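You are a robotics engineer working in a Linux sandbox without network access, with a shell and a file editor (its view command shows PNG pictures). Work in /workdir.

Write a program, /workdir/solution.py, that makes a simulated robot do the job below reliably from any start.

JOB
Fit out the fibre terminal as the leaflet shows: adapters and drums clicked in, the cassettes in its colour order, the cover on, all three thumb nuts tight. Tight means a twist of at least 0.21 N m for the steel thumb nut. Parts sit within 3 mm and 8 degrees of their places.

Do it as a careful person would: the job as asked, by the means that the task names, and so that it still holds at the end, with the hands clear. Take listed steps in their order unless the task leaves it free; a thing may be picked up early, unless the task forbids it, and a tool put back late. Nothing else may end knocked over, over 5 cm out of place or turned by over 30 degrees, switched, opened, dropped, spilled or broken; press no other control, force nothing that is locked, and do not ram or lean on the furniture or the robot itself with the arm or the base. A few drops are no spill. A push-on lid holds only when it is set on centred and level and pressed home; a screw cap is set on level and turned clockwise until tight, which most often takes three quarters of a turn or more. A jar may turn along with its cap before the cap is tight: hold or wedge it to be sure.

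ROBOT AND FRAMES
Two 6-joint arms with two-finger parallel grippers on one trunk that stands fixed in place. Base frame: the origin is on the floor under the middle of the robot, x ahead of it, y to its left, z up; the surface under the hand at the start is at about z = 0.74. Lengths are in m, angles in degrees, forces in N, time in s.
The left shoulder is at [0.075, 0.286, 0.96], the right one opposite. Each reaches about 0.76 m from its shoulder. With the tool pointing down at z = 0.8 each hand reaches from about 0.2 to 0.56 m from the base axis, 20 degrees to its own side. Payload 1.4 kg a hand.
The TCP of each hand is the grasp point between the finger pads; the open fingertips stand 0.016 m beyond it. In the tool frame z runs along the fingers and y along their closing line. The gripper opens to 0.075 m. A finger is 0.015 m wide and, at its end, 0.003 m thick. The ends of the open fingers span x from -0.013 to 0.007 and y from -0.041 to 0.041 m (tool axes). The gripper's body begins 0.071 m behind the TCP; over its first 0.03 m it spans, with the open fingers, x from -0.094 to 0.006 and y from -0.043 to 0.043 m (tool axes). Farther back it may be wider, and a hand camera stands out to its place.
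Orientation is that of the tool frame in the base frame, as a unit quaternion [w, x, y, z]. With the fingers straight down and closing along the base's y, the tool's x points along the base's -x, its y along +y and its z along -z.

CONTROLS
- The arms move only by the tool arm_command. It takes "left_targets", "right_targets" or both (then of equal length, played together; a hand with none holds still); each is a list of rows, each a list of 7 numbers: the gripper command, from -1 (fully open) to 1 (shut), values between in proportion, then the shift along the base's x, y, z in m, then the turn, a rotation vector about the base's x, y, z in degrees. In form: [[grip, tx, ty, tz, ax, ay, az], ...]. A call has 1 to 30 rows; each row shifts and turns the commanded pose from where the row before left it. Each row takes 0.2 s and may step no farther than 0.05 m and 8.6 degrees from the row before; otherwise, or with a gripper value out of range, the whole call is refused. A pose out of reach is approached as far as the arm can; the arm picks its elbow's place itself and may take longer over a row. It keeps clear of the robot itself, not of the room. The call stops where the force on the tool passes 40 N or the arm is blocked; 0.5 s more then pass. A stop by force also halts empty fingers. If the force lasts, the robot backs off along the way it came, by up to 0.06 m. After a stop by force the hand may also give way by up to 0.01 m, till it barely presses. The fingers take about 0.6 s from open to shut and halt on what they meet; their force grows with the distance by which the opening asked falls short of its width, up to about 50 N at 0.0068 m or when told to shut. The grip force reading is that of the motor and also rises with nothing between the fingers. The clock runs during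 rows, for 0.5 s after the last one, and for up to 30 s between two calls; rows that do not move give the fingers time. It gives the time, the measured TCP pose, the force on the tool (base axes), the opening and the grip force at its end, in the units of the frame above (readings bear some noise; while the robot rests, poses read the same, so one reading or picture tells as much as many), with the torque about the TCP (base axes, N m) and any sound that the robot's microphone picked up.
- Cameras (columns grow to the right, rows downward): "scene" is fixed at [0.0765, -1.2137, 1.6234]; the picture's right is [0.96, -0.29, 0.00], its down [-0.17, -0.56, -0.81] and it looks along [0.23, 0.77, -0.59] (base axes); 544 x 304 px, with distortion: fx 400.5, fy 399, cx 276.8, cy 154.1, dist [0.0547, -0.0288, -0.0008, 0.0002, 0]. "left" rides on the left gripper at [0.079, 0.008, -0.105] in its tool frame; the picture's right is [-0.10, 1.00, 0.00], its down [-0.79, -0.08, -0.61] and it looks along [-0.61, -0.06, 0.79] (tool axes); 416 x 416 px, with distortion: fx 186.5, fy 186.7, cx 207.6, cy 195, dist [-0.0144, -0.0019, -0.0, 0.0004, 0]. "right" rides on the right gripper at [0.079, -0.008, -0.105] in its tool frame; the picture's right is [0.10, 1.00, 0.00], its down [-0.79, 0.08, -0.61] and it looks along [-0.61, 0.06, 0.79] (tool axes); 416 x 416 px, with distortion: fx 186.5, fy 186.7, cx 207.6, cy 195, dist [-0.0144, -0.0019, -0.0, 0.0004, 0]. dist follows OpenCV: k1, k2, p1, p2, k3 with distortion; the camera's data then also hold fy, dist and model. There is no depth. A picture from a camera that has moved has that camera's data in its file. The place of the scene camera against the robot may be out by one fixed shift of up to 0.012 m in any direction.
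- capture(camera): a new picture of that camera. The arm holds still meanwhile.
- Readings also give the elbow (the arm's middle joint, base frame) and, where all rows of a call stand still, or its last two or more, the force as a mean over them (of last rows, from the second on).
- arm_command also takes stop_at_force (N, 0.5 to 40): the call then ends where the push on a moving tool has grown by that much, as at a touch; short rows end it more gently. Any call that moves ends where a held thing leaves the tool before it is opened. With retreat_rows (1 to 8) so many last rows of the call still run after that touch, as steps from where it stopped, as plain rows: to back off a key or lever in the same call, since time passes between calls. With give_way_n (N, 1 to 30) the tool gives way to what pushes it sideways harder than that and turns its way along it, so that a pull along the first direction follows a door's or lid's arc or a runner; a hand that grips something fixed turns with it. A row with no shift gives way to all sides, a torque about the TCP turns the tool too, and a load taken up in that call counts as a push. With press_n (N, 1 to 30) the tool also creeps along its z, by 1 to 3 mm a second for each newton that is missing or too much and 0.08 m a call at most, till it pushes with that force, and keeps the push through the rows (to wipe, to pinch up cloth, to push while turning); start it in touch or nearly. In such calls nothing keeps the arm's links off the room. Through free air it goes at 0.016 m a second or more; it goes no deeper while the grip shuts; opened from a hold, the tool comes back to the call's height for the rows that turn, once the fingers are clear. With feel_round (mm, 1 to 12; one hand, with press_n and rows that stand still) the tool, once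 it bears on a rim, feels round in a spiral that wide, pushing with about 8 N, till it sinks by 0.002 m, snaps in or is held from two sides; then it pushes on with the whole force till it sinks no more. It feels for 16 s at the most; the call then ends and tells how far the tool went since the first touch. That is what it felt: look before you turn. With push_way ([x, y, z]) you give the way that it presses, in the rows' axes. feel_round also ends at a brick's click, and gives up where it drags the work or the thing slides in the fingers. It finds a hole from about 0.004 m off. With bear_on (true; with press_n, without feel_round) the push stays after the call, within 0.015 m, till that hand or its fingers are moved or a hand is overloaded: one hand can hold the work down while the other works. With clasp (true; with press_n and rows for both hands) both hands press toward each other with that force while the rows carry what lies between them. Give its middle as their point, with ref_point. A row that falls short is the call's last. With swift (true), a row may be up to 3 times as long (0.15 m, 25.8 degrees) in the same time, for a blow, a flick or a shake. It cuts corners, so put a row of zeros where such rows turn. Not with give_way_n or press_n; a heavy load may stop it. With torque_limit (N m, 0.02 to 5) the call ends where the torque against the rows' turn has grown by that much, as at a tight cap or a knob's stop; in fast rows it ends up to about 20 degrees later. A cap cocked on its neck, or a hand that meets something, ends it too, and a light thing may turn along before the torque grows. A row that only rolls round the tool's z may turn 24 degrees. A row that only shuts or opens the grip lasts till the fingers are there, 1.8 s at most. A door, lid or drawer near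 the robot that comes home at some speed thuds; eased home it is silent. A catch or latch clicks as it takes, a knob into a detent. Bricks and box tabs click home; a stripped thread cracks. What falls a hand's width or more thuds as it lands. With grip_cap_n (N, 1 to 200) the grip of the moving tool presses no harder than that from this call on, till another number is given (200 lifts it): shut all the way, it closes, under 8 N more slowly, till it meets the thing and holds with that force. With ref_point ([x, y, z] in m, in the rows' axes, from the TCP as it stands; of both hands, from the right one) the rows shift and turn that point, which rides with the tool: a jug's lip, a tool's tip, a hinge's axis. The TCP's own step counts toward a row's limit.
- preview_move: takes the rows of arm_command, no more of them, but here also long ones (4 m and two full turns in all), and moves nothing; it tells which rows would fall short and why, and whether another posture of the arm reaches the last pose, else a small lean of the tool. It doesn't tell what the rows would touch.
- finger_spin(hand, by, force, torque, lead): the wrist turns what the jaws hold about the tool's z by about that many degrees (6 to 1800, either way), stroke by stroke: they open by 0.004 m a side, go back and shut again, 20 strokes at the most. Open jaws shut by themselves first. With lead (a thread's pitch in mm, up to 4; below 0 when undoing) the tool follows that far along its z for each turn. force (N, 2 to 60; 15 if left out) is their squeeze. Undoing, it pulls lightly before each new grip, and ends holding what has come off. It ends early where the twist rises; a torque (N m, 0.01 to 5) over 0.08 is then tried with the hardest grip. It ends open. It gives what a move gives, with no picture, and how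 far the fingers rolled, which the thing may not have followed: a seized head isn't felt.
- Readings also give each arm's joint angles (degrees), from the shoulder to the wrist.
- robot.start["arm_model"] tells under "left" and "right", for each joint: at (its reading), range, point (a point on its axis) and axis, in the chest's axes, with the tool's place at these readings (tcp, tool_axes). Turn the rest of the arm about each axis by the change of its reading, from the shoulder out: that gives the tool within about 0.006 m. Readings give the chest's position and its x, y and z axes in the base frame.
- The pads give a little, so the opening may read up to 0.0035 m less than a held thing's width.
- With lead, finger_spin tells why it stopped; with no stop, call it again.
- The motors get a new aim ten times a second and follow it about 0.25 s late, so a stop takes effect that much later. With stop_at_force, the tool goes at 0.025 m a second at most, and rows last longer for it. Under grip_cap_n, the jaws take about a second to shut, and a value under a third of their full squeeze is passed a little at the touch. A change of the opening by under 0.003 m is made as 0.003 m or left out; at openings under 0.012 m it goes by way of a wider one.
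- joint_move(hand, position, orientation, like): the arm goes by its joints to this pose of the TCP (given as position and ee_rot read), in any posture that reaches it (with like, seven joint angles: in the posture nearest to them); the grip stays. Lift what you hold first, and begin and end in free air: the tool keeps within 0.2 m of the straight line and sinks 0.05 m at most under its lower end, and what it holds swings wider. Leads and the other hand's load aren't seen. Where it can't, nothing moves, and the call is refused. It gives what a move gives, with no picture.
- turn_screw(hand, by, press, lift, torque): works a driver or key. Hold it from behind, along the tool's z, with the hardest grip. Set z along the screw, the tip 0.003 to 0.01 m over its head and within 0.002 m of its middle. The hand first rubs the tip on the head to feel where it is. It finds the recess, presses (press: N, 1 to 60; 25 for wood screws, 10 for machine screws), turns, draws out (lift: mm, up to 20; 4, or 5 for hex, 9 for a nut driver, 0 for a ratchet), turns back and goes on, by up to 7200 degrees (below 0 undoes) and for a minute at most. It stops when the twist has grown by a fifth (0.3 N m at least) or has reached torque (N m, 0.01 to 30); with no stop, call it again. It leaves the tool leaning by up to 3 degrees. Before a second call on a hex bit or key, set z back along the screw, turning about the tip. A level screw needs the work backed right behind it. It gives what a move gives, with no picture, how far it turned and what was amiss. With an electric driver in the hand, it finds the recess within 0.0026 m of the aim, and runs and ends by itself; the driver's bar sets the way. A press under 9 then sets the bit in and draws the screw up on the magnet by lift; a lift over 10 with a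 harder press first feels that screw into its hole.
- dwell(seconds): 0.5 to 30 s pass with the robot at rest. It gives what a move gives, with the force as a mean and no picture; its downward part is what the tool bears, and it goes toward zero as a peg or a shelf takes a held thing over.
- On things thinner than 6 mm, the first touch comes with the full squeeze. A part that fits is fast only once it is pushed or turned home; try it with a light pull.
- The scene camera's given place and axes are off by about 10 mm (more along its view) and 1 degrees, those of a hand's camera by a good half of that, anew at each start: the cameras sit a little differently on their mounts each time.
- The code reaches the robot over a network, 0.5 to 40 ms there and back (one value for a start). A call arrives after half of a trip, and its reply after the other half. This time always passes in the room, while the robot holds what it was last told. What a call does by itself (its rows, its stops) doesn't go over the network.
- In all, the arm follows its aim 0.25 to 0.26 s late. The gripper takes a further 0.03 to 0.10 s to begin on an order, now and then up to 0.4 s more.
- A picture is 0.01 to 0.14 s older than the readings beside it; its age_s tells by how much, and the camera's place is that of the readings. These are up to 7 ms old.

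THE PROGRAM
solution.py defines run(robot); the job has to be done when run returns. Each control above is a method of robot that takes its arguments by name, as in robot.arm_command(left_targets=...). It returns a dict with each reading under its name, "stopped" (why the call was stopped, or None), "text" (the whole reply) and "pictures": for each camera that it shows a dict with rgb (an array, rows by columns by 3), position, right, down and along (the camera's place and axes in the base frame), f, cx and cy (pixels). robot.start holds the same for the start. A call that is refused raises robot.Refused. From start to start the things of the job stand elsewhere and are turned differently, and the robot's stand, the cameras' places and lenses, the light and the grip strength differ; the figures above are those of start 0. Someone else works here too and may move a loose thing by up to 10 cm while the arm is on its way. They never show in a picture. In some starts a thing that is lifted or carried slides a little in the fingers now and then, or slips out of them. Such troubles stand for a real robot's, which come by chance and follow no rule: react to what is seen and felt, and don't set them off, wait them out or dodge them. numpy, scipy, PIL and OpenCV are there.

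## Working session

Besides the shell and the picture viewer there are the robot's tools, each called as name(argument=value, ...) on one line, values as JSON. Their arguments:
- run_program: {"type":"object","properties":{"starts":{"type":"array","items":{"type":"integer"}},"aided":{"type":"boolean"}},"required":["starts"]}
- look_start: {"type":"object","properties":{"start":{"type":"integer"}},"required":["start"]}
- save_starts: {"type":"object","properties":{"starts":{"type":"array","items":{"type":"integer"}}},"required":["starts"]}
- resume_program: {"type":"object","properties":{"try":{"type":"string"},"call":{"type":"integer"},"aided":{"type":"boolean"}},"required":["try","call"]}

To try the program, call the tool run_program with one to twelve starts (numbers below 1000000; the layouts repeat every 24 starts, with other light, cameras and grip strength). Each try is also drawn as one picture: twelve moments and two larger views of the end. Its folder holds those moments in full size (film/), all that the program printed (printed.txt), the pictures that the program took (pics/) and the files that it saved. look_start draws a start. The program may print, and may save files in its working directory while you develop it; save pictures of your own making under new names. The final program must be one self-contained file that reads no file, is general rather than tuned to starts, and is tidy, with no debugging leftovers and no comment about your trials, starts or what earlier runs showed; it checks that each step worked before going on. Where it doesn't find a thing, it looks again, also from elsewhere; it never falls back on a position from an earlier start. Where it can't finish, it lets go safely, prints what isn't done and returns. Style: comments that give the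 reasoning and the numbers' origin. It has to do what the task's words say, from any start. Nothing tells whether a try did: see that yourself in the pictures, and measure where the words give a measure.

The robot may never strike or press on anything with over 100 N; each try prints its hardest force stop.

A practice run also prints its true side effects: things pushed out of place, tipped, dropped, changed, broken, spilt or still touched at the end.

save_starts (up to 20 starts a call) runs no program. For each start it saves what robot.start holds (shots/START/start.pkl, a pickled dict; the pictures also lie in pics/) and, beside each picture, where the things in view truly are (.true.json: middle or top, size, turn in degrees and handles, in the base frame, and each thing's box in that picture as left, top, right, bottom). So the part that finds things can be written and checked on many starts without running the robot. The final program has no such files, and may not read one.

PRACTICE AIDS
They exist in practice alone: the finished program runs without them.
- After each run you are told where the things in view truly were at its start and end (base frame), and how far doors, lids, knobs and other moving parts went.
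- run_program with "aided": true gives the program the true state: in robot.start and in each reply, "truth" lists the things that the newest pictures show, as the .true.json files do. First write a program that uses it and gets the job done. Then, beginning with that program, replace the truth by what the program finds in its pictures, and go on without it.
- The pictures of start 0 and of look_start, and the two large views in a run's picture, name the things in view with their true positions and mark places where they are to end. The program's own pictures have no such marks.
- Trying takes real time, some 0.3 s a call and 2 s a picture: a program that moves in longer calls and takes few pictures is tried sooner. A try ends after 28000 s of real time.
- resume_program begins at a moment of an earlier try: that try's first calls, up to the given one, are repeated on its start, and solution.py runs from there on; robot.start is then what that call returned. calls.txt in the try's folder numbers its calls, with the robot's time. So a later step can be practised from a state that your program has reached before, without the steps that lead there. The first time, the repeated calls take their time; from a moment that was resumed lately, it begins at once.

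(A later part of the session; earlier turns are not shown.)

```bash
cd /workdir; cat src/h_plan*
```

```text
# ---------------------------------------------------------------- planning
#
# Ways to do a thing are compared by cost. One unit is about what ten degrees of
# tilt, 10 mm less leeway or 1.5 mm less room add to the risk.

STAGING, CLEARING = 5.0, 6.0  # costs of putting a part down on the way, and of moving another aside
SPARE = 7  # leeway that fitting needs: the two arms see a place up to so many mm apart


def effort(arm, hold, tools, spare=0.0):
    """Cost of these tool poses for the arm alone; infinite with less than spare leeway."""
    leeway = np.minimum(arm.leeway(tools), arm.leeway(raised(tools, 45)) + 12) - spare
    cost = abs(hold.tilt - 8) / 10 + 1.5 * hold.rough + np.maximum(20 - leeway, 0) / 10
    return np.where(leeway > 0, cost, np.inf)


def crowding(room):
    return np.where(room > 0, 0.7 * np.maximum(4 - room, 0), np.inf)


def over_stroke(costs):
    """A nut needs strokes of 60 degrees about a heading, and is sooner done with 120."""
    def worst(steps):
        return np.max([np.roll(costs, i, -1) for i in range(-steps, steps + 1)], 0)

    return np.minimum(worst(2) + 1.5, worst(4))


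def pinches(thing, mount):
    """Holds on a fallen part, each with a cost. All have the jaws nearly square to two of its faces.

    The part is let go at another tilt, which turns it towards upright; from there it has
    to right itself, or be taken again. The less it leans and the less it falls, the better;
    well beyond a right angle it only falls back on its head.
    """
    kind, R = thing.kind, thing.lie[:3, :3]
    body = (kind.skin[0] - kind.middle) @ R.T
    centre = apply(thing.lie, kind.middle)[2]
    floor = FLOOR * thing.aboard - thing.pose[2, 3]
    tilts = np.arange(-63, 50, 7)
    turns = pointing(0, tilts * DEG)
    tips = (FINGERTIPS @ turns.transpose(0, 2, 1))[..., 2].min(1)
    hand = hand_points(WIDEST, mount)
    hand = hand[hand[:, 2] < 0]
    least = tips - ((hand @ turns.transpose(0, 2, 1))[..., 2] - 4 - 0.04 * np.linalg.norm(hand - TIP[:3, 3], axis=1)).min(1)
    for heading in range(0, 360, 10):
        across = rot(2, heading * DEG)[:, 1]
        faces = abs(across @ R)
        skew = np.arccos(min(max(np.hypot(*faces[:2]), faces[2]) if kind.round else faces.max(), 1)) / DEG
        width = np.ptp(body @ across) + 1
        if skew > 22 or width > 64:
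            continue
        for tilt, depth in itertools.product((-24, -12, 0, 12, 24, 36, 46), (7, 1)):
            hold = Hold(width, max(centre - depth, floor + 0.5), tilt, [heading])
            hold.slack = np.clip(width - 6, 4, 11)
            part = inverse(hold.poses[0]) @ thing.lie
            lean = np.arccos(np.clip(turns[:, 2] @ part[:3, 2], -1, 1)) / DEG
            hang = np.maximum(tips - (apply(part, kind.skin[0]) @ turns[:, 2].T).min(0), 0)
            costs = lean / 12 + 5 * (lean > 106) + np.maximum(least - hang, 0) / 12 + abs(tilts - 8) / 40
            i = costs.argmin()
            hold.release = Hold(width, max(least[i], hang[i]) + 2, tilts[i], kind.holds[0].headings / DEG)
            yield hold, costs[i] + skew / 8 + (depth < 5)


class Job(Handling):
    """Decides, again after every action, what brings the leaflet's next step nearer."""

    def __init__(self, robot):
        super().__init__(robot)
        self.steps = leaflet_steps()
        self.fitters = {}  # kinds that only these arms can get hold of
        self.errand = None  # a part that the housing has made way for, and the housing as it stood
        self.refusal = robot.Refused
        self.leniency = defaultdict(int)  # degrees of tilt beyond a kind's steepest, where nothing else helps
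        self.misfits = defaultdict(int)  # failed fittings by seat, arm and hold, where the housing now stands
        self.searches = 0
        self.unrest, self.chance = 0, np.random.default_rng(0)

    def varied(self, costs):
        """After setbacks the costs get a random share, so that the same attempt is not repeated."""
        return costs + 0.8 * min(self.unrest, 4) * self.chance.random(np.shape(costs))

    def open_steps(self):
        steps = [[seat for seat in step if not seat.fast] for step in self.steps]
        return [step for step in steps if step]

    # ---- grips

    def rated(self, arm, tools, opening, costs, own=None, ignored=()):
        """These costs with those of the hand's surroundings, and the loose things in its way."""
        costs, good, blockers = costs.copy(), np.flatnonzero(np.isfinite(costs)), defaultdict(list)
        movable = [thing for thing in self.loose if thing is not own and thing not in ignored]
        room = self.clearance(arm, tools[good], opening, self.obstacles(*movable, *ignored), own)
        good, room = good[room > 0], room[room > 0]
        costs[np.setdiff1d(np.arange(len(costs)), good)] = np.inf
        for thing in movable:
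            if len(good) and apart(tools[good], thing.pose).min() < thing.kind.radius + 150:
                free = self.clearance(arm, tools[good], opening, [thing], own)
                room = np.where(free > 0, np.minimum(room, free), room)
                for i in good[free <= 0]:
                    blockers[i].append(thing)
                    costs[i] += CLEARING
        costs[good] += crowding(room)
        return costs, blockers

    def grips(self, holds, pose, gape, own=None, spare=0.0, strokes=False, ignored=()):
        """The best grip for each arm and hold on a part at this pose, the cheapest first."""
        found = []
        for arm, hold in itertools.product(self.arms, holds):
            tools = pose @ hold.poses
            costs = effort(arm, hold, tools, spare)
            costs, blockers = self.rated(arm, tools, min(hold.width + gape, WIDEST), costs, own, ignored)
            costs = over_stroke(costs) if strokes else costs
            costs = self.varied(costs + abs(backward(arm.shoulder, tools)[0][:, 5]) / (120 * DEG))
            i = costs.argmin()
            if np.isfinite(costs[i]):
                found.append(Grip(costs[i], arm, hold, hold.headings[i], blockers[i]))
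        return sorted(found, key=lambda grip: grip.cost)

    def picks(self, thing):
        if not thing.fallen:
            return self.grips(thing.kind.holds, thing.pose, GAPE, thing)
        costs = dict(pinches(thing, self.arms[0].mount))
        picks = [grip._replace(cost=grip.cost / 2 + costs[grip.hold]) for grip in self.grips(costs, thing.pose, GAPE, thing)]
        return sorted(picks, key=lambda grip: grip.cost)[:4]

    def fitting_holds(self, kind):
        return [hold for hold in kind.holds if not hold.rough and hold.tilt <= kind.steepest + self.leniency[kind]]

    def fits(self, seat):
        fits = self.grips(self.fitting_holds(seat.kind), self.place_of(seat, 0), RELEASE,
                          spare=SPARE, strokes=seat.kind is NUT, ignored=[seat.thing])
        tried = [(fit, self.misfits[seat, fit.arm, fit.hold]) for fit in fits]
        return sorted((fit._replace(cost=fit.cost + 2.5 * n) for fit, n in tried if n < 3), key=lambda fit: fit.cost)

    # ---- moving parts about

    def free_spots(self, thing, keep_clear=()):
        """Poses on the table with room for a part, and a cost for being tight or far."""
        kind = thing.kind
        yaws = [0] if kind.round else np.arange(0, 180, 22.5) * DEG
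        spots = flat(*mesh(np.arange(self.table[0][0] + 30, 640, 25), span(620, 25), yaws))
        spots = spots[self.on_table(kind, spots) > (-20 if kind is COVER else 15)]
        for old in thing.former + [thing.pose] * (not thing.held):
            spots = spots[(apart(spots, old) > 30) | (abs(wrapped(yaw_of(spots) - yaw_of(old), np.pi)) * (not kind.round) > 15 * DEG)]
        room = np.full(len(spots), 80.0)
        for other in self.obstacles(thing) + list(keep_clear):
            room = np.minimum(room, other.gap(kind, spots))
            spots, room = spots[room > 14], room[room > 14]
        return spots, self.varied(np.maximum(45 - room, 0) / 12 + apart(spots, thing.pose) / 400)

    def best_spot(self, thing, picks, fits, keep_clear=()):
        """The cheapest (cost, pick, pose) to put a part down so that one of the fits can follow, or
        at least so that their arm can fetch it. Without fits, either arm should be able to."""
        spots, base = self.free_spots(thing, keep_clear)
        own = [fit.arm for fit in fits] or self.arms
        nexts = [(fit.arm, fit.hold, fit.cost) for fit in fits]
        nexts += [(arm, hold, 2 * STAGING * bool(fits)) for arm in set(own) for hold in thing.kind.holds[1:len(TILTS)]]
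        efforts, checked = {}, {}

        def hoped(arm, hold):
            if (arm, hold) not in efforts:
                efforts[arm, hold] = effort(arm, hold, spots[:, None] @ hold.poses, spare=8)
            return efforts[arm, hold].min(1)

        def actual(arm, hold, i):
            if (arm, hold, i) not in checked:
                tools, opening = spots[i] @ hold.poses, hold.width + GAPE + 4
                costs, blockers = self.rated(arm, tools, opening, efforts[arm, hold][i], thing, [thing])
                costs[list(blockers)] = np.inf
                checked[arm, hold, i] = costs.min(), hold.headings[costs.argmin()]
            return checked[arm, hold, i]

        # Reach alone gives a least cost for all at once; the room for the hand is checked from the best on.
        firsts = np.array([pick.cost + base + hoped(pick.arm, pick.hold.release) for pick in picks])
        seconds = np.array([extra + hoped(arm, hold) for arm, hold, extra in nexts])
        best = (np.inf, None, None)
        for _ in range(600 if len(spots) else 0):
            totals = firsts.min(0) + seconds.min(0)
            i = totals.argmin()
            if totals[i] >= best[0] - 0.3:
                break
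            a, b = firsts[:, i].argmin(), seconds[:, i].argmin()
            cost, heading = actual(picks[a].arm, picks[a].hold.release, i)
            firsts[a, i] = picks[a].cost + base[i] + cost
            seconds[b, i] = nexts[b][2] + actual(*nexts[b][:2], i)[0]
            if firsts[a, i] + seconds[b, i] < best[0]:
                best = (firsts[a, i] + seconds[b, i], picks[a], spots[i] @ flat(0, 0, heading))
        return best

    def best_rake(self, thing):
        """The cheapest (cost, arm, tool, shift, blockers) to draw a part towards an arm."""
        kind, options = thing.kind, []
        # A part that is higher than it is wide may tip, so it is only raked when it is far off.
        far = min(apart(thing.pose, frame(arm.shoulder)) for arm in self.arms) > 560
        for arm in self.arms if far or kind.height < 2 * kind.half.min() else ():
            home = (arm.shoulder - thing.pose[:3, 3]) * [1, 1, 0]
            heading, distance = np.arctan2(-home[1], -home[0]), np.linalg.norm(home)
            points = apply(thing.pose, kind.handles)
            point = points[np.argmax(points @ home)]
            yaw, tilt, roll = mesh(heading + span(20, 20) * DEG, np.arange(10, 59, 8) * DEG, span(84, 28) * DEG)
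            tools = frame(R=pointing(yaw, tilt, roll)) @ inverse(TIP)
            tools = moved(tools, point - np.outer(tip_height(tools), UP))
            for turn, length in itertools.product(span(60, 20) * DEG, (45, 90, 135)):
                shift = rot(2, turn) @ home * length / distance
                gain = min(distance - np.linalg.norm(home - shift), distance - 480)
                swept = self.trail(thing, point, shift)
                hit = [t for t in self.obstacles(thing) if t.gap(kind, swept).min() < min(8, t.gap(kind, swept[:1])[0] - 2)]
                if gain < 15 or not set(hit) <= set(self.loose) or self.on_table(kind, swept).min() < 0:
                    continue
                leeway = np.minimum(arm.leeway(tools), arm.leeway(moved(tools, shift)))
                costs = np.where(leeway > 0, tilt / DEG / 15 + np.maximum(15 - leeway, 0) / 8, np.inf)
                costs[np.argsort(costs)[12:]] = np.inf
                blockers = defaultdict(list)
                for share in (0, 0.5, 1):
                    costs, more = self.rated(arm, raised(moved(tools, share * shift), 4), SHUT, costs, ignored=[thing])
                    for i, things in more.items():
                        blockers[i] += things
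                i = costs.argmin()
                options.append((self.varied(costs[i] + CLEARING * len(hit) - gain / 25), arm, tools[i], shift, hit + blockers[i]))
        return min(options, key=lambda option: option[0], default=(np.inf,) * 5)

    @staticmethod
    def trail(thing, point, shift):
        """Poses of a part that is drawn by a point: it trails behind like a cart."""
        poses, count = [thing.pose], int(np.linalg.norm(shift) / 9)
        for _ in range(count):
            lever = (point - poses[-1][:3, 3]) * [1, 1, 0]
            turn = np.cross(lever, shift / count)[2] / (lever @ lever + 0.6 * thing.kind.radius ** 2)
            poses.append(frame(point + shift / count) @ flat(0, 0, turn) @ frame(-point) @ poses[-1])
            point = point + shift / count
        return np.array(poses)

    def transfer(self, thing, fits=(), keep_clear=(), waiting=()):
        """One action towards having the part at a better place. Those waiting for that
        are not moved for it in turn."""
        waiting = {thing, *waiting}
        picks = [pick for pick in self.picks(thing) if not waiting & set(pick.blockers)]
        cost, pick, spot = self.best_spot(thing, picks, fits, keep_clear) if picks else (np.inf, None, None)
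        if pick and not pick.blockers:
            DEV('PLAN stage', thing.kind.name, pick.arm.name, pick.hold.tilt, DEV.xyw(thing.pose), '->', DEV.xyw(spot), cost)  #dbg
            thing.former.append(thing.pose)
            self.errand = self.errand if self.errand and self.errand[0].kind is not thing.kind else None
            self.take(thing, pick)
            return self.put(pick.arm, spot)
        if picks and not pick and fits and not {pick.arm for pick in picks} & {fit.arm for fit in fits}:
            # There is no room to pass it over, so the housing comes to an arm that can take it.
            self.fitters[thing.kind] = {pick.arm for pick in picks}
            return self.relocate()
        if thing.aboard:  # the housing is brought to where a capsule could be fitted at that place
            thing.former.append(thing.pose)
            if len(thing.former) > 2:
                self.disbelieve(thing, "cannot be got hold of")
            x, y, _ = (inverse(self.housing.pose) @ thing.pose)[:3, 3]
            return self.relocate(steps=[[Seat("fallen part", CAPSULE, x, y, RIM, RIM)]])
        cost, arm, tool, shift, blockers = self.best_rake(thing)
        if np.isfinite(cost) and not blockers and (thing.fallen or thing.pose[2, 3] < 2):
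            DEV('PLAN rake', thing.kind.name, arm.name, DEV.xyw(thing.pose), shift, DEV.xyw(tool)[4], cost)  #dbg
            return self.rake(thing, arm, tool, shift)
        blockers = pick.blockers if pick else [t for t in blockers if t not in waiting] if np.isfinite(cost) else []
< truncated lines 263-326 >
...ses[nodes]) for thing in away_from], 0)
            nodes = nodes[room > np.clip(room[0] + 40, 30, 75)]
        for old in self.housing.former:
            nodes = nodes[misplaced(poses[nodes], old) > 18]
        if len(steps) > 1 and steps[-2][0].kind is COVER:  # with the cover on, the walls cannot be held
            steps = steps[:-2] + [steps[-2] + steps[-1]]
        scores, alive = self.varied(lengths[nodes] / 80), np.arange(len(nodes))
        for n, step in enumerate(steps):
            if not len(alive):
                break
            costs = np.array([self.seat_costs(seat, poses[nodes[alive]]) for seat in step])
            served = np.isfinite(costs).all(0)
            if n == 0 and not away_from:
                in_part = np.isfinite(costs).any(0) & (step[0].kind is not COVER)
                scores[alive] += np.where(served, 0, np.where(in_part, 10, np.inf))
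            alive = alive[served]
            scores[alive] += costs[:, served].mean(0) / 4 - 2
        scores[alive] -= 4
        if not np.isfinite(scores).any():
            self.fitters.clear()
            for kind in {seat.kind for seat in steps[0] if not away_from}:
                self.leniency[kind] += 7
            raise Trouble("there is no better place for the housing")
        DEV('PLAN place', DEV.xyw(self.housing.pose), '->', DEV.xyw(poses[nodes[scores.argmin()]]), lengths[nodes[scores.argmin()]], 'all' * (scores.argmin() in alive), len(nodes))  #dbg
        return nodes[scores.argmin()]

    def relocate(self, away_from=None, steps=None):
        """Slide the housing to a better place, clearing the way and changing grips as needed."""
        self.housing.former.append(self.housing.pose)
        self.misfits.clear()
        poses, lengths, before = self.housing_paths()
        node = self.choose_place(poses, lengths, away_from, steps or self.open_steps())
        path = [node]
        while before[path[0]] >= 0:
            path.insert(0, before[path[0]])
        path = poses[path]
        lane = [Thing(HOUSING, pose) for pose in path[::2]] + [Thing(HOUSING, path[-1])]
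        for _ in range(16):
            path = path[misplaced(path, self.housing.pose).argmin():]
            ahead = np.array([self.housing.pose, *path[min(1, len(path) - 1):]])
            self.find_lost()
            hit = [t for t in self.loose if t.gap(HOUSING, ahead).min() < min(14, t.gap(HOUSING, ahead[:1])[0] - 2)]
            if not hit:
                grip, count = self.best_slide(ahead)
                hit = grip.blockers
            if hit:
                self.transfer(hit[0], keep_clear=lane, waiting=[self.housing])
            else:
                DEV('PLAN slide', grip.arm.name, grip.hold.tilt, count, len(ahead))  #dbg
                self.slide(grip, ahead[:count])
                if count == len(ahead):
                    return

    def best_slide(self, path):
        """The grip on the housing that serves best along the path, and for how many of its poses."""
        options = []
        for arm, hold in itertools.product(self.arms, BY_HANDLE if self.covered else HOUSING.holds):
            for heading, pose in zip(hold.headings, hold.poses):
                tools = path @ pose
                inside = [t for t in self.obstacles() if t.seat or t.aboard or t is self.housing]
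                room = self.clearance(arm, tools[:1], hold.width + 20, inside)
                costs = effort(arm, hold, tools, spare=8) + crowding(room)
                count = int(np.isfinite(costs).cumprod().sum())
                if count > 1:
                    costs, blockers = self.rated(arm, tools[:count], hold.width + 20, costs[:count], ignored=inside)
                    count = int(np.isfinite(costs).cumprod().sum())
                    count = min([i for i in blockers if i > 1] + [count])
                if count > 1:
                    # A pull or push through the middle turns the housing least against the pads.
                    way = (path[count - 1] - path[0])[:2, 3]
                    lever = (tools[0] - path[0])[:2, 3]
                    skew = abs(lever[0] * way[1] - lever[1] * way[0]) / (np.linalg.norm(way) + 40)
                    cost = self.varied(costs[:count].mean() + skew / 50 + 8 * (1 - count / len(path)))
                    options.append((Grip(cost, arm, hold, heading, blockers[0] + blockers[1]), count))
        if not options:
            raise Trouble("the housing cannot be held")
        return min(options, key=lambda option: option[0].cost)

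    # ---- missing parts

    def find_lost(self):
        if self.housing_in_doubt:
            self.seek_housing(self.nearest_arm(self.housing.pose[:3, 3]))
            self.housing_in_doubt = False
        if self.lost:
            thing, self.lost = self.lost, None
            self.look_for(thing.kind, thing.pose[:3, 3] * [1, 1, 0])

    def look_for(self, kind, place):
        """Look round a place for a part, standing or else fallen."""
        arm, shots, known = self.nearest_arm(place), [], sum(t.kind is kind for t in self.things)
        for turn in (0, 60, -60):
            shots.append(self.look_at(arm, place, 245, turn))
            self.take_stock(shots[-1:])
            if sum(t.kind is kind for t in self.things) > known:
                return self.tumbled.discard(kind)
        pose = None if kind is COVER else self.hunt(kind, place, shots)
        if pose is not None:
            self.enter(kind, pose)

    def enter(self, kind, pose):
        """Take note of a part that has been found after a fall. It may have fallen onto its seat."""
        thing, middle = Thing(kind, levelled(pose)), apply(pose, kind.middle)
        self.things.append(thing)
        self.tumbled.discard(kind)
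        upright = pose[2, 2] > np.cos(15 * DEG)
        for seat in self.open_steps()[0]:
            x, y, z = apply(inverse(self.place_of(seat, 0)), middle) - kind.middle
            square = kind.round or abs(wrapped(yaw_of(pose) - yaw_of(self.housing.pose), np.pi)) < 8 * DEG
            if seat.kind is kind and not seat.thing and upright and square and np.hypot(x, y) < 3.5 and z < seat.depth + 4:
                return self.assign(seat, thing)
        thing.aboard = bool(HOUSING.beyond(self.housing.pose, middle) < 0)
        if thing.aboard or not upright:
            thing.pose = flat(*middle[:2], yaw_of(pose), apply(pose, kind.skin[0])[:, 2].max() - kind.height)
            thing.lie = inverse(thing.pose) @ pose

    def search(self, kind):
        """Look over the whole table for a part, and closer where something odd shows.
        After each third search in vain the housing is moved, as it may hide the part."""
        shots, known = self.survey(), len(self.things)
        self.take_stock(shots)
        if len(self.things) == known and kind is not COVER:
            for point in self.suspects(self.clues(shots, kind), np.r_[np.mean(self.table, 0), 0], 640, 4):
                if len(self.things) == known:
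                    self.look_for(kind, point * [1, 1, 0])
        if len(self.things) == known:
            self.searches += 1
            if self.searches % 3 == 0:
                self.mirages = []
                rear = apply(self.housing.pose, HOUSING.corners)[:, 0].max()
                self.relocate(away_from=[Thing(NUT, flat(rear, self.housing.pose[1, 3]))])
            raise Trouble(f"the {kind.name} is not to be seen")

    # ---- the job

    def advance(self, seats):
        """One action for these seats, which may be fitted in any order."""
        self.find_lost()
        for thing in self.things:
            if thing.fallen:
                return self.transfer(thing)
        for seat in seats:
            if seat.thing:
                return self.secure(seat)
        if self.errand:
            wanted, place = self.errand
            near = [t for t in self.loose if t.kind is wanted.kind and apart(t.pose, wanted.pose) < 200]
            if near:
                return self.transfer(min(near, key=lambda t: apart(t.pose, wanted.pose)), keep_clear=[place])
            self.errand = None
        if seats[0].kind is COVER:  # once it is on, the housing is twice as high and hard to move
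            if NUT in self.missing:
                return self.search(NUT)
            margin = [Thing(HOUSING, moved(self.housing.pose, 35 * way)) for way in circle(4)]
            for thing in (thing for thing in self.loose if thing.kind is NUT):
                if self.housing.gap(NUT, thing.pose[None])[0] < 35 or not self.picks(thing):
                    return self.transfer(thing, keep_clear=margin)
        options, stray = [], []
        picks = {thing: self.picks(thing) for thing in self.loose if any(seat.kind is thing.kind for seat in seats)}
        if not picks:
            return self.search(seats[0].kind)
        for order, seat in enumerate(seats):
            fits = self.fits(seat)
            if seat.kind is COVER and not all(self.fits(nut) for nut in self.steps[-1]):
                continue
            for thing in picks:
                if thing.kind is seat.kind and fits:
                    stray.append((not picks[thing], fits[0].cost, thing, fits))
                    options += [(pick.cost + fit.cost + 0.3 * order, thing, pick, seat, fit, fits)
                                for pick, fit in itertools.product(picks[thing], fits)
                                if pick.arm is fit.arm and pick.hold is fit.hold]
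        if not stray:
            return self.relocate()
        if not options:
            return self.transfer(*min(stray, key=lambda option: option[:2])[2:])
        cost, thing, pick, seat, fit, fits = min(options, key=lambda option: option[0])
        if cost > 7 and self.best_spot(thing, picks[thing], fits)[0] + STAGING < cost:
            return self.transfer(thing, fits)
        blockers = pick.blockers + fit.blockers
        if set(blockers) - {thing}:
            return self.transfer((set(blockers) - {thing}).pop(), keep_clear=[self.housing, thing], waiting=[thing])
        DEV('PLAN fit', seat.name, pick.arm.name, pick.hold.tilt, pick.cost, fit.cost)  #dbg
        self.take(thing, pick)
        self.misfits[seat, fit.arm, fit.hold] += 1
        (self.start_thread if seat.kind is NUT else self.fit)(seat, fit)
        self.misfits.clear()

    def secure(self, seat):
        """Press home a part that is on its seat but has not clicked or is not right down."""
        if seat.kind is NUT:
            fits = [fit for fit in self.fits(seat) if not fit.blockers]
            return self.screw(seat, fits[0]) if fits else self.relocate()
        options = []
        for arm in self.arms:
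            yaw, tilt = mesh(np.arange(0, 360, 15) * DEG, np.array([0, 8, 16, 24]) * DEG)
            tools = frame(R=pointing(yaw, tilt)) @ inverse(TIP)
            tools = seat.pose @ moved(tools, seat.kind.button - np.outer(tip_height(tools), UP))
            world = self.housing.pose @ tools
            costs = np.where(arm.leeway(world) > 0, tilt / DEG / 10 + np.maximum(20 - arm.leeway(world), 0) / 10, np.inf)
            costs = self.varied(self.rated(arm, raised(world, 3), SHUT, costs, ignored=[seat.thing])[0])
            options.append((costs.min(), arm, tools[costs.argmin()]))
        cost, arm, tool = min(options, key=lambda option: option[0])
        if not np.isfinite(cost):
            return self.relocate()
        seat.tries += 1
        clicked = self.poke(seat, arm, tool)
        # A part that is right down and has borne the hardest push twice cannot click any more.
        seat.fast = seat.fast and (clicked or seat.tries > 1)

    def recover(self):
        """Put down whatever is held. What is caught stays where it is, or it would lift the housing."""
        for arm in (arm for arm in self.arms if arm.thing):
            if arm.opening < arm.hold.width - 7:
                self.dropped(arm)
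            thing, seat, self.engaged = arm.thing, self.engaged, None
            if arm.load[2, 3] < OVER_POSTS - 10:
                start = arm.goal = arm.tool
                with contextlib.suppress(Stopped):
                    arm.line(raised(start, 17))
                DEV('test lift', arm.tool[2, 3] - start[2, 3])  #dbg
                if arm.tool[2, 3] - start[2, 3] < 7:
                    arm.line(start)
                    self.let_go(arm, seat)
                    return None if seat else self.lose_sight(thing, tumbled=True)
            spot = self.best_spot(thing, [Grip(0, arm, arm.hold, 0, [])], ())[2]
            self.put(arm, self.taken_from if spot is None else spot)

    def get_bearings(self):
        """Map the table and all that is loose on it, with a second round if something is missing."""
        if self.table:
            self.seek_housing(self.nearest_arm(self.housing.pose[:3, 3]))
        else:
            self.calibrate()
        shots = self.survey()
        self.things = [thing for thing in self.things if thing not in self.loose or thing.fallen]
        self.map_table(shots)
        self.take_stock(shots)
        if self.missing:
            self.take_stock(self.survey())

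    def attempt(self, action):
        """Whether the action went through without a setback."""
        try:
            action()
            return True
        except (Trouble, self.refusal) as trouble:
            print("Setback:", trouble)
            DEV('TROUBLE', trouble)  #dbg
            self.unrest += 1
            return False
        except Exception:  #dbg
            DEV.crash()  #dbg
            self.unrest += 1  #dbg

    def work(self):
        """Go on till all is done, or till 30 actions in a row have brought no part home."""
        if not any(self.attempt(self.get_bearings) for _ in range(3)):
            return
        idle, done = 0, 0
        while self.open_steps() and idle < 30:
            if self.attempt(self.recover):
                # When nothing has worked for long, the map itself may be wrong.
                stale = idle in (12, 22) and self.unrest > 8
                self.attempt(self.get_bearings if stale else lambda: self.advance(self.open_steps()[0]))
            count = sum(seat.fast for step in self.steps for seat in step)
            idle, self.unrest = idle + 1, self.unrest + 0.5 * (idle > 6)
            if count > done:
                idle, done, self.unrest, self.housing.former = 0, count, 0, []

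    def finish(self):
        """Leave nothing in the hands, and both of them clear of the work."""
        any(self.attempt(self.recover) for _ in range(3))
        for arm in self.arms:
            any(self.attempt(lambda: self.park(arm)) for _ in range(2))


def run(robot):
    robot = DEV.watch(robot)  #dbg
    job = Job(robot)
    DEV.job(job)  #dbg
    try:
        job.work()
    finally:
        job.finish()
    left = [seat.name for step in job.open_steps() for seat in step]
    print("Not done: " + ", ".join(left) if left else "The terminal is fitted out.")
    DEV.save()  #dbg
```

```bash
cd /workdir; sed -n 260,330p src/h_plan.py
```

```text
            DEV('PLAN rake', thing.kind.name, arm.name, DEV.xyw(thing.pose), shift, DEV.xyw(tool)[4], cost)  #dbg
            return self.rake(thing, arm, tool, shift)
        blockers = pick.blockers if pick else [t for t in blockers if t not in waiting] if np.isfinite(cost) else []
        if blockers:
            way = [Thing(thing.kind, moved(thing.pose, share * (0 if pick else shift))) for share in (0, 0.5, 1)]
            return self.transfer(blockers[0], (), [*keep_clear, *way], waiting)
        home = (min(SHOULDERS.values(), key=lambda s: abs(s[1] - thing.pose[1, 3])) - thing.pose[:3, 3]) * [1, 1, 0]
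        way = [Thing(thing.kind, moved(thing.pose, home * length / np.linalg.norm(home))) for length in (0, 60, 120, 180)]
        if min(t.gap(HOUSING, self.housing.pose[None])[0] for t in way) > 70:
            self.disbelieve(thing, "is out of reach")
        self.errand = (thing, Thing(HOUSING, self.housing.pose))
        self.relocate(away_from=way)

    # ---- moving the housing

    def seat_costs(self, seat, poses):
        """Cost of fitting a seat with the housing at each pose, with leeway to spare."""
        seats = list(itertools.chain(*self.steps))
        seats = seats[:seats.index(seat)] if seat in seats else []
        around_it = [Thing(HOUSING, np.eye(4))] + [Thing(other.kind, other.pose) for other in seats]
        best = np.full(len(poses), np.inf)
        for arm, hold in itertools.product(self.fitters.get(seat.kind, self.arms), self.fitting_holds(seat.kind)):
            tools = seat.pose @ hold.poses
            crowded = crowding(self.clearance(arm, tools, hold.width + RELEASE, around_it) - 0.3)
            # A part on the other arm's side has to be passed over, which for the cover takes much room.
            if all(t.pose[1, 3] * arm.side < -130 for t in self.loose if t.kind is seat.kind):
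                crowded += STAGING * (3 if seat.kind is COVER else 0.7)
            near = np.flatnonzero(apart(poses @ seat.pose, frame(arm.shoulder)) < 540 + 3.5 * hold.tilt)
            for part in np.array_split(near, len(near) // 500 + 1):
                costs = np.full((len(part), len(tools)), np.inf)
                usable = np.isfinite(crowded)
                costs[:, usable] = effort(arm, hold, poses[part, None] @ tools[usable], 2 * SPARE) + crowded[usable]
                best[part] = np.minimum(best[part], (over_stroke(costs) if seat.kind is NUT else costs).min(1))
        return best

    def housing_paths(self):
        """Cheapest ways (mm) to slide the housing to the poses of a grid about its own."""
        x, y, yaw = *self.housing.pose[:2, 3], yaw_of(self.housing.pose)
        xs, ys, yaws = x + span(200, 16), y + span(340, 20), yaw + np.arange(36) * 10 * DEG
        poses = flat(*np.meshgrid(xs, ys, yaws, indexing="ij"))
        toll = np.where(self.on_table(HOUSING, poses) > -15, 1.0, np.inf)
        for thing in self.fixtures + self.loose:
            now = thing.gap(HOUSING, self.housing.pose[None])[0]
            # The footprint repeats after half a turn.
            room = np.stack([thing.gap(HOUSING, row[:, :18].reshape(-1, 4, 4)).reshape(-1, 18) for row in poses])
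            room = np.tile(room, 2)
            price = np.inf if thing in self.fixtures else 25 if thing.kind is COVER else 6
            toll += np.where(room < min(8 if thing in self.fixtures else 18, now - 1), price, np.maximum(30 - room, 0) / 30)
        index = np.arange(toll.size).reshape(toll.shape)
        padded = np.pad(np.pad(index, ((1, 1), (1, 1), (0, 0)), "edge"), ((0, 0), (0, 0), (1, 1)), "wrap")
        links = []
        for i, j, k in itertools.product(range(3), repeat=3):
            to = padded[i:i + len(xs), j:j + len(ys), k:k + len(yaws)]
            cost = (1 + np.linalg.norm(np.multiply([i - 1, j - 1, k - 1], [16, 20, 26]))) * toll.ravel()[to]
            good = np.isfinite(cost + toll) & (to != index)
            links.append(np.c_[cost[good], index[good], to[good]])
        cost, a, b = np.vstack(links).T
        start = index[len(xs) // 2, len(ys) // 2, 0]
        lengths, before = csgraph.dijkstra(csr_matrix((cost, (a, b)), (toll.size,) * 2), indices=start, return_predecessors=True)
        return poses.reshape(-1, 4, 4), lengths, before

    def choose_place(self, poses, lengths, away_from, steps):
        """The pose for the housing that serves the most of the steps to come, soonest."""
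        nodes = np.argsort(lengths)[:np.isfinite(lengths).sum()]
        nodes = np.r_[nodes[:6000], nodes[6000::5]]
        if away_from:
            room = np.min([thing.gap(HOUSING, poses[nodes]) for thing in away_from], 0)
            nodes = nodes[room > np.clip(room[0] + 40, 30, 75)]
        for old in self.housing.former:
            nodes = nodes[misplaced(poses[nodes], old) > 18]
        if len(steps) > 1 and steps[-2][0].kind is COVER:  # with the cover on, the walls cannot be held
```

```bash
cd /workdir; sed -n 1,290p src/g_hands.py
```

```text
# ---------------------------------------------------------------- handling

Grip = namedtuple("Grip", "cost arm hold heading blockers")
GAPE, RELEASE = 14, 9  # how much wider than a part the jaws open to take it, and to leave it
# The jaws fix a part but for a slide between the pads and a pitch about their closing line.
# Spreads in level axes at the pads: for fitting a picture, and of what is likely to be the case.
BETWEEN_PADS = np.array([8, 0.4, 8, 0.5 * DEG, 15 * DEG, 1 * DEG])
AS_TAKEN = np.array([2, 0.5, 1, 0.3 * DEG, 1.2 * DEG, 0.5 * DEG])
AS_BEFORE = np.array([0.3, 0.2, 0.5, 0.2 * DEG, 1 * DEG, 0.2 * DEG])
SLID = np.array([2, 0.5, 6, 0.3 * DEG, 12 * DEG, 0.5 * DEG])
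SEATED = np.array([0.4, 0.4, 5, 2 * DEG, 2 * DEG, 1 * DEG])
TIGHT = 0.38  # N m: the 0.21 asked for, and a margin for the joints' friction
ASIDES = (0, 0, 1.5, -1.5, 3, -3)  # of one landing after another
OVER_POSTS = 86  # a part's underside at this height clears all of the open housing


def tool_for(grip, pose):
    return pose @ flat(0, 0, grip.heading) @ grip.hold.pose


def tip_height(tool):
    return apply(tool, FINGERTIPS)[..., 2].min(-1)


class Handling(Bench):
    """The motions: take, put down, fit, press, screw, rake and slide."""

    def __init__(self, robot):
        super().__init__(robot)
        self.lost = None  # the part that has just gone missing
        self.housing_in_doubt = False
        self.taken_from = None  # where the part in hand lay
        self.engaged = None  # the seat that it has touched

    # ---- seeing what is at hand

    def refind(self, shot, thing, reach):
        """Take a loose part's pose from this picture. One that is not there is forgotten."""
        if thing.fallen:
            pose, sureness = self.sight_fallen(shot, thing, reach)
        else:
            pose, sureness = self.sight(shot, thing.kind, thing.pose, reach, self.screens(thing))
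        DEV('refind', thing.kind.name, DEV.six(step_to(thing.pose, pose)), sureness)  #dbg
        if sureness < SURE:
            self.disbelieve(thing, "is not where it was")
        thing.pose = pose

    def disbelieve(self, thing, why):
        self.mirages.append(thing)
        self.lose(thing, why)

    def lose_sight(self, thing, tumbled=False):
        self.forget(thing)
        self.lost = thing
        if tumbled or thing.fallen:
            self.tumbled.add(thing.kind)

    def lose(self, thing, why, tumbled=False):
        self.lose_sight(thing, tumbled)
        raise Trouble(f"the {thing.kind.name} {why}")

    def refind_neighbours(self, shot, thing):
        """Places from different pictures disagree by up to 15 mm, too much for the fingers' room."""
        for other in self.loose + [self.strip]:
            if other is not thing and not other.fallen and other.gap(thing.kind, thing.pose[None])[0] < 45:
                pose, sureness = self.sight(shot, other.kind, other.pose, 14, self.screens(other))
                if sureness > SURE and apart(pose, thing.pose) > 15:
                    other.pose = pose
        if self.housing.gap(thing.kind, thing.pose[None])[0] < 45:
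            pose = self.sight_housing(shot, 15)
            self.set_housing(self.housing.pose if pose is None else levelled(pose))
        if thing.kind is NUT and not thing.fallen and STRIP.beyond(self.strip.pose, thing.pose[:3, 3]) < 3:
            self.disbelieve(thing, "is only a screw of the strip")

    def check_grip(self, arm, shot):
        """Measure the held part, which may have slid in the fingers or out of them.
        False if the picture should show it and does not."""
        if arm.opening < arm.hold.width - 7:
            self.dropped(arm)
        kind, fresh = arm.thing.kind, arm.seen is None
        core = apply(arm.load, kind.corners / 2 + kind.height / 4 * UP)
        if arm.thing.fallen or (not fresh and shot.shows(core, self.screens()).sum() < 0.7 * shot.shows(core).sum()):
            return True
        pads = frame([0, 0, 8], pointing(0, arm.hold.tilt * DEG).T)
        part = inverse(pads) @ (arm.grip if fresh else arm.seen)
        spread = [step_to(part, nudged(np.eye(4), step) @ part) for step in np.diag(BETWEEN_PADS)]

        def search(xs, zs, pitches):
            x, z, pitch = mesh(xs, zs, np.multiply(pitches, DEG))
            poses = shot.tool @ pads @ frame(np.c_[x, 0 * x, z], rot(1, pitch)) @ part
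            pose, share = shot.search(kind.shape, poses, spread, tries=2)
            change = step_to(np.eye(4), inverse(shot.tool @ pads) @ pose @ inverse(part))
            return share - 0.006 * np.linalg.norm(change[:3]) - 0.002 * abs(change[4]) / DEG, change, pose

        near = search(span(4, 0.7) if fresh else [0], [0], [0])
        far = search(span(12, 1), span(10, 2), span(6, 1.5) if kind is COVER else span(24, 4))
        merit, change, pose = far if far[0] > near[0] + 0.05 else near
        DEV.fit(shot, kind.name, pose, merit, 'grip')  #dbg
        if merit > 0.35:
            step = self.believed(change, kind, (inverse(pads) @ arm.mount)[:3, 3], AS_TAKEN if fresh else AS_BEFORE)
            DEV('grip', kind.name, arm.opening, DEV.six(change), near[0], far[0], '=>', DEV.six(step))  #dbg
            move = nudged(pads, step) @ inverse(pads)
            arm.grip, arm.seen = move @ arm.grip, inverse(shot.tool) @ pose if fresh else move @ arm.seen
        else:  #dbg
            DEV('grip unseen', kind.name, arm.opening, near[0], far[0])  #dbg
        arm.thing.pose = arm.load
        return merit > 0.35

    @staticmethod
    def believed(change, kind, sight, usual):
        """The likeliest true step behind one that a picture shows: a usual one or, once in twenty, a slide.

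        A picture places a part to 0.5 mm across the line of sight; its distance and tilt
        it judges by the outline, and so the worse the smaller the part is.
        """
        noise = np.diag(np.repeat([0.5, 45 * DEG / kind.radius], 3) ** 2)
        noise[:3, :3] += np.outer(sight, sight) / (sight @ sight) * (0.5 + 70 / kind.radius) ** 2
        options = []
        for spread, odds in ((usual, 1), (SLID, 0.05)):
            total = noise + np.diag(spread ** 2)
            pull = np.linalg.solve(total, change)
            options.append((change @ pull + np.linalg.slogdet(total)[1] - 2 * np.log(odds), spread ** 2 * pull))
        return min(options, key=lambda option: option[0])[1]

    def dropped(self, arm):
        thing = arm.thing
        thing.pose, arm.thing, arm.weight = arm.load, None, 0.0
        self.lose(thing, "has left the fingers", tumbled=True)

    def check_housing(self, shot, reach, others=()):
        """Take the housing's pose as this arm sees it, so that the arm's own errors drop out."""
        pose = self.sight_housing(shot, reach, others)
        if pose is None:
            self.housing_in_doubt = True
            raise Trouble("the housing is not where it was")
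        self.set_housing(pose)

    def observe(self, arm, reach):
        """Measure the held part and the housing in one picture."""
        shot = self.look(arm)
        if not self.check_grip(arm, shot):
            raise Trouble(f"the {arm.thing.kind.name} does not sit well in the fingers")
        self.check_housing(shot, reach, [(arm.thing.kind.shape, arm.load)])
        DEV.truly(self, arm)  #dbg

    # ---- taking and putting down

    def take(self, thing, grip):
        arm, hold, kind = grip.arm, grip.hold, thing.kind
        opening = min(hold.width + GAPE, WIDEST)
        near = kind.height - hold.tip + 5
        self.travel(arm, raised(tool_for(grip, thing.pose), near + 40), opening)
        for reach in (24, 6):
            shot, before = self.look(arm), thing.pose
            self.refind(shot, thing, reach)
            if reach > 6:
                self.refind_neighbours(shot, thing)
            elif hold.tilt > 35:  # in so flat a view, 2 mm of height look like 10 of distance
                thing.pose = before
            # A round part, or one turned by half a turn, may come back with another heading.
            grip = grip._replace(heading=grip.heading + self.same_heading(kind, before, thing.pose))
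            tool = tool_for(grip, thing.pose)
            if arm.leeway(tool) < -4 or self.clearance(arm, tool[None], opening, self.obstacles(), thing)[0] < -2:
                raise Trouble(f"the {kind.name} cannot be taken as planned")
            arm.settle(raised(tool, near), (1.5, 1.5, 2.5), 3)
        # The fingertips feel for the table, or the cover's top, which pictures place less well.
        ground = thing.pose[2, 3] + LID if kind is COVER else FLOOR * thing.aboard
        sunk, error = raised(tool, ground - tip_height(tool)), 0
        if tip_height(tool) < ground + 25 and self.clearance(arm, sunk[None], opening, self.obstacles(thing))[0] > -1:
            arm.touch(raised(sunk, -1))
            error = np.clip(tip_height(arm.tool) - ground + 0.5, -7, 7)
        if tool[2, 3] - sunk[2, 3] > 0.5:
            arm.settle(raised(tool, error), (2, 2, 1), 3)
        part = raised(thing.pose @ flat(0, 0, grip.heading), error)
        self.grasp(arm, thing, hold, part)
        DEV('took', kind.name, 'error', error, arm.opening, DEV.six(step_to(inverse(hold.pose), arm.grip)))  #dbg
        self.lift(arm)
        if not self.check_grip(arm, self.look(arm)):
            raise Trouble(f"the {kind.name} does not sit well in the fingers")

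    def lift(self, arm):
        """Raise a part by 35 mm. The soft arm trails by up to 10; with the housing in tow, by 25."""
        start = arm.goal
        with contextlib.suppress(Stopped):
            arm.line(raised(start, 35))
        DEV('lifted', arm.thing.kind.name, arm.tool[2, 3] - start[2, 3])  #dbg
        if arm.tool[2, 3] - start[2, 3] < 17:
            thing, self.housing_in_doubt = arm.thing, True
            arm.touch(start, 0)
            self.let_go(arm)
            self.disbelieve(thing, "does not come free")

    @staticmethod
    def same_heading(kind, before, after):
        turn = yaw_of(before) - yaw_of(after)
        return turn if kind.round else np.pi * np.round(turn / np.pi)

    def grasp(self, arm, thing, hold, part):
        """Shut the jaws on a part at this pose. They centre it and turn it square to them."""
        arm.jaws(SHUT, grip_cap_n=200)
        if abs(arm.opening - hold.width + 1) > hold.slack:
            arm.jaws(hold.width + GAPE)
            arm.line(raised(arm.goal, 40))
            self.disbelieve(thing, "was not gripped properly")
        ideal = inverse(hold.pose)
        free = [0, 1, 1, 1, 0, 0] if hold.turn else [1, 0, 1, 0, 1, 0]
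        arm.grip = nudged(ideal, step_to(ideal, inverse(arm.tool) @ part) * free)
        if thing.fallen:
            hold.release.width, arm.grip = arm.opening + 1, inverse(hold.release.pose)
        arm.thing, arm.hold, arm.seen, thing.held, thing.aboard = thing, hold.release, None, True, False
        arm.weight = 2.0 * (thing.kind is COVER)
        self.taken_from, self.engaged = levelled(part), None

    def let_go(self, arm, seat=None):
        """Open, on the table or on a seat, and rise clear of the part."""
        thing, arm.weight = arm.thing, 0.0
        thing.pose, thing.held, arm.thing = levelled(arm.load), False, None
        if seat:
            self.assign(seat, thing)
        arm.jaws(arm.hold.width + (RELEASE if seat else GAPE))
        arm.line(raised(arm.goal, max(thing.kind.height - arm.hold.tip, 0) + 35))

    def put(self, arm, pose):
        """Stand the held part on the table."""
        thing = arm.thing
        self.travel(arm, raised(pose @ inverse(arm.grip), 45))
        self.check_grip(arm, self.look(arm))
        tool = pose @ inverse(arm.grip)
        arm.settle(raised(tool, 12), (3, 3, 3), 2)
        arm.touch(raised(tool, -2), 2)
        self.let_go(arm)
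        if thing.fallen:
            return self.lose_sight(thing)
        self.refind(self.look(arm), thing, 12)

    # ---- fitting

    def place_of(self, seat, heading):
        return self.housing.pose @ seat.pose @ flat(0, 0, heading)

    def over(self, seat, grip, height=0.0):
        """The tool pose that has the held part so high over its seat."""
        return raised(self.place_of(seat, grip.heading) @ inverse(grip.arm.grip), height)

    def offset(self, seat, grip):
        return step_to(self.place_of(seat, grip.heading), grip.arm.load)

    def bring(self, seat, grip):
        """Carry the held part to above the housing, and check that it can go down from there."""
        arm, high = grip.arm, max(OVER_POSTS - seat.pose[2, 3], seat.depth + 22)
        self.travel(arm, self.over(seat, grip, high))
        self.observe(arm, 15)
        tool = self.over(seat, grip)
        room = self.clearance(arm, tool[None], arm.hold.width + RELEASE, self.obstacles(), lean=0.02)[0]
        if arm.leeway(tool) < 0 or room < -2.5:
            DEV('cannot', arm.leeway(tool), room)  #dbg
            raise Trouble(f"the {seat.name} cannot be fitted as it is held")
        arm.settle(self.over(seat, grip, high - 8), (2, 2, 3), 2)

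    def land(self, seat, grip, aside=0.0):
        """Measure again from just above the guides, and set the part on them, so far aside
        along the tool's x, which pictures judge least well."""
        def tool(height):
            return self.over(seat, grip, seat.depth + height) @ frame([aside, 0, 0])

        grip.arm.settle(tool(6), tries=2)
        self.observe(grip.arm, 5)
        grip.arm.settle(tool(5), tries=2)
        self.engaged = seat
        grip.arm.touch(tool(-3), 2 if seat.kind is NUT else 3)
        DEV('landed', DEV.six(self.offset(seat, grip)), 'depth', seat.depth)  #dbg

    def fit(self, seat, grip):
        """Bring the held part to its seat, ease it into the guides, and press it home."""
        arm = grip.arm

        def height():
            return self.offset(seat, grip)[2]

        self.bring(seat, grip)
        for i, aside in enumerate(ASIDES):
            # Pictures misjudge heights by up to 3 mm, so a part that stays a little high is given credit.
            entered = max(seat.depth - 5.5, 2.5) + 0.7 * min(i, 2)
            self.land(seat, grip, aside)
            for force, sense in ((1.5, 1), (2.2, -1), (2.9, 1)):
                if height() > entered:
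                    tool = self.over(seat, grip, min(height(), seat.depth) - 3) @ frame([aside, 0, 0])
                    self.wiggle(arm, tool, force, sense)
```

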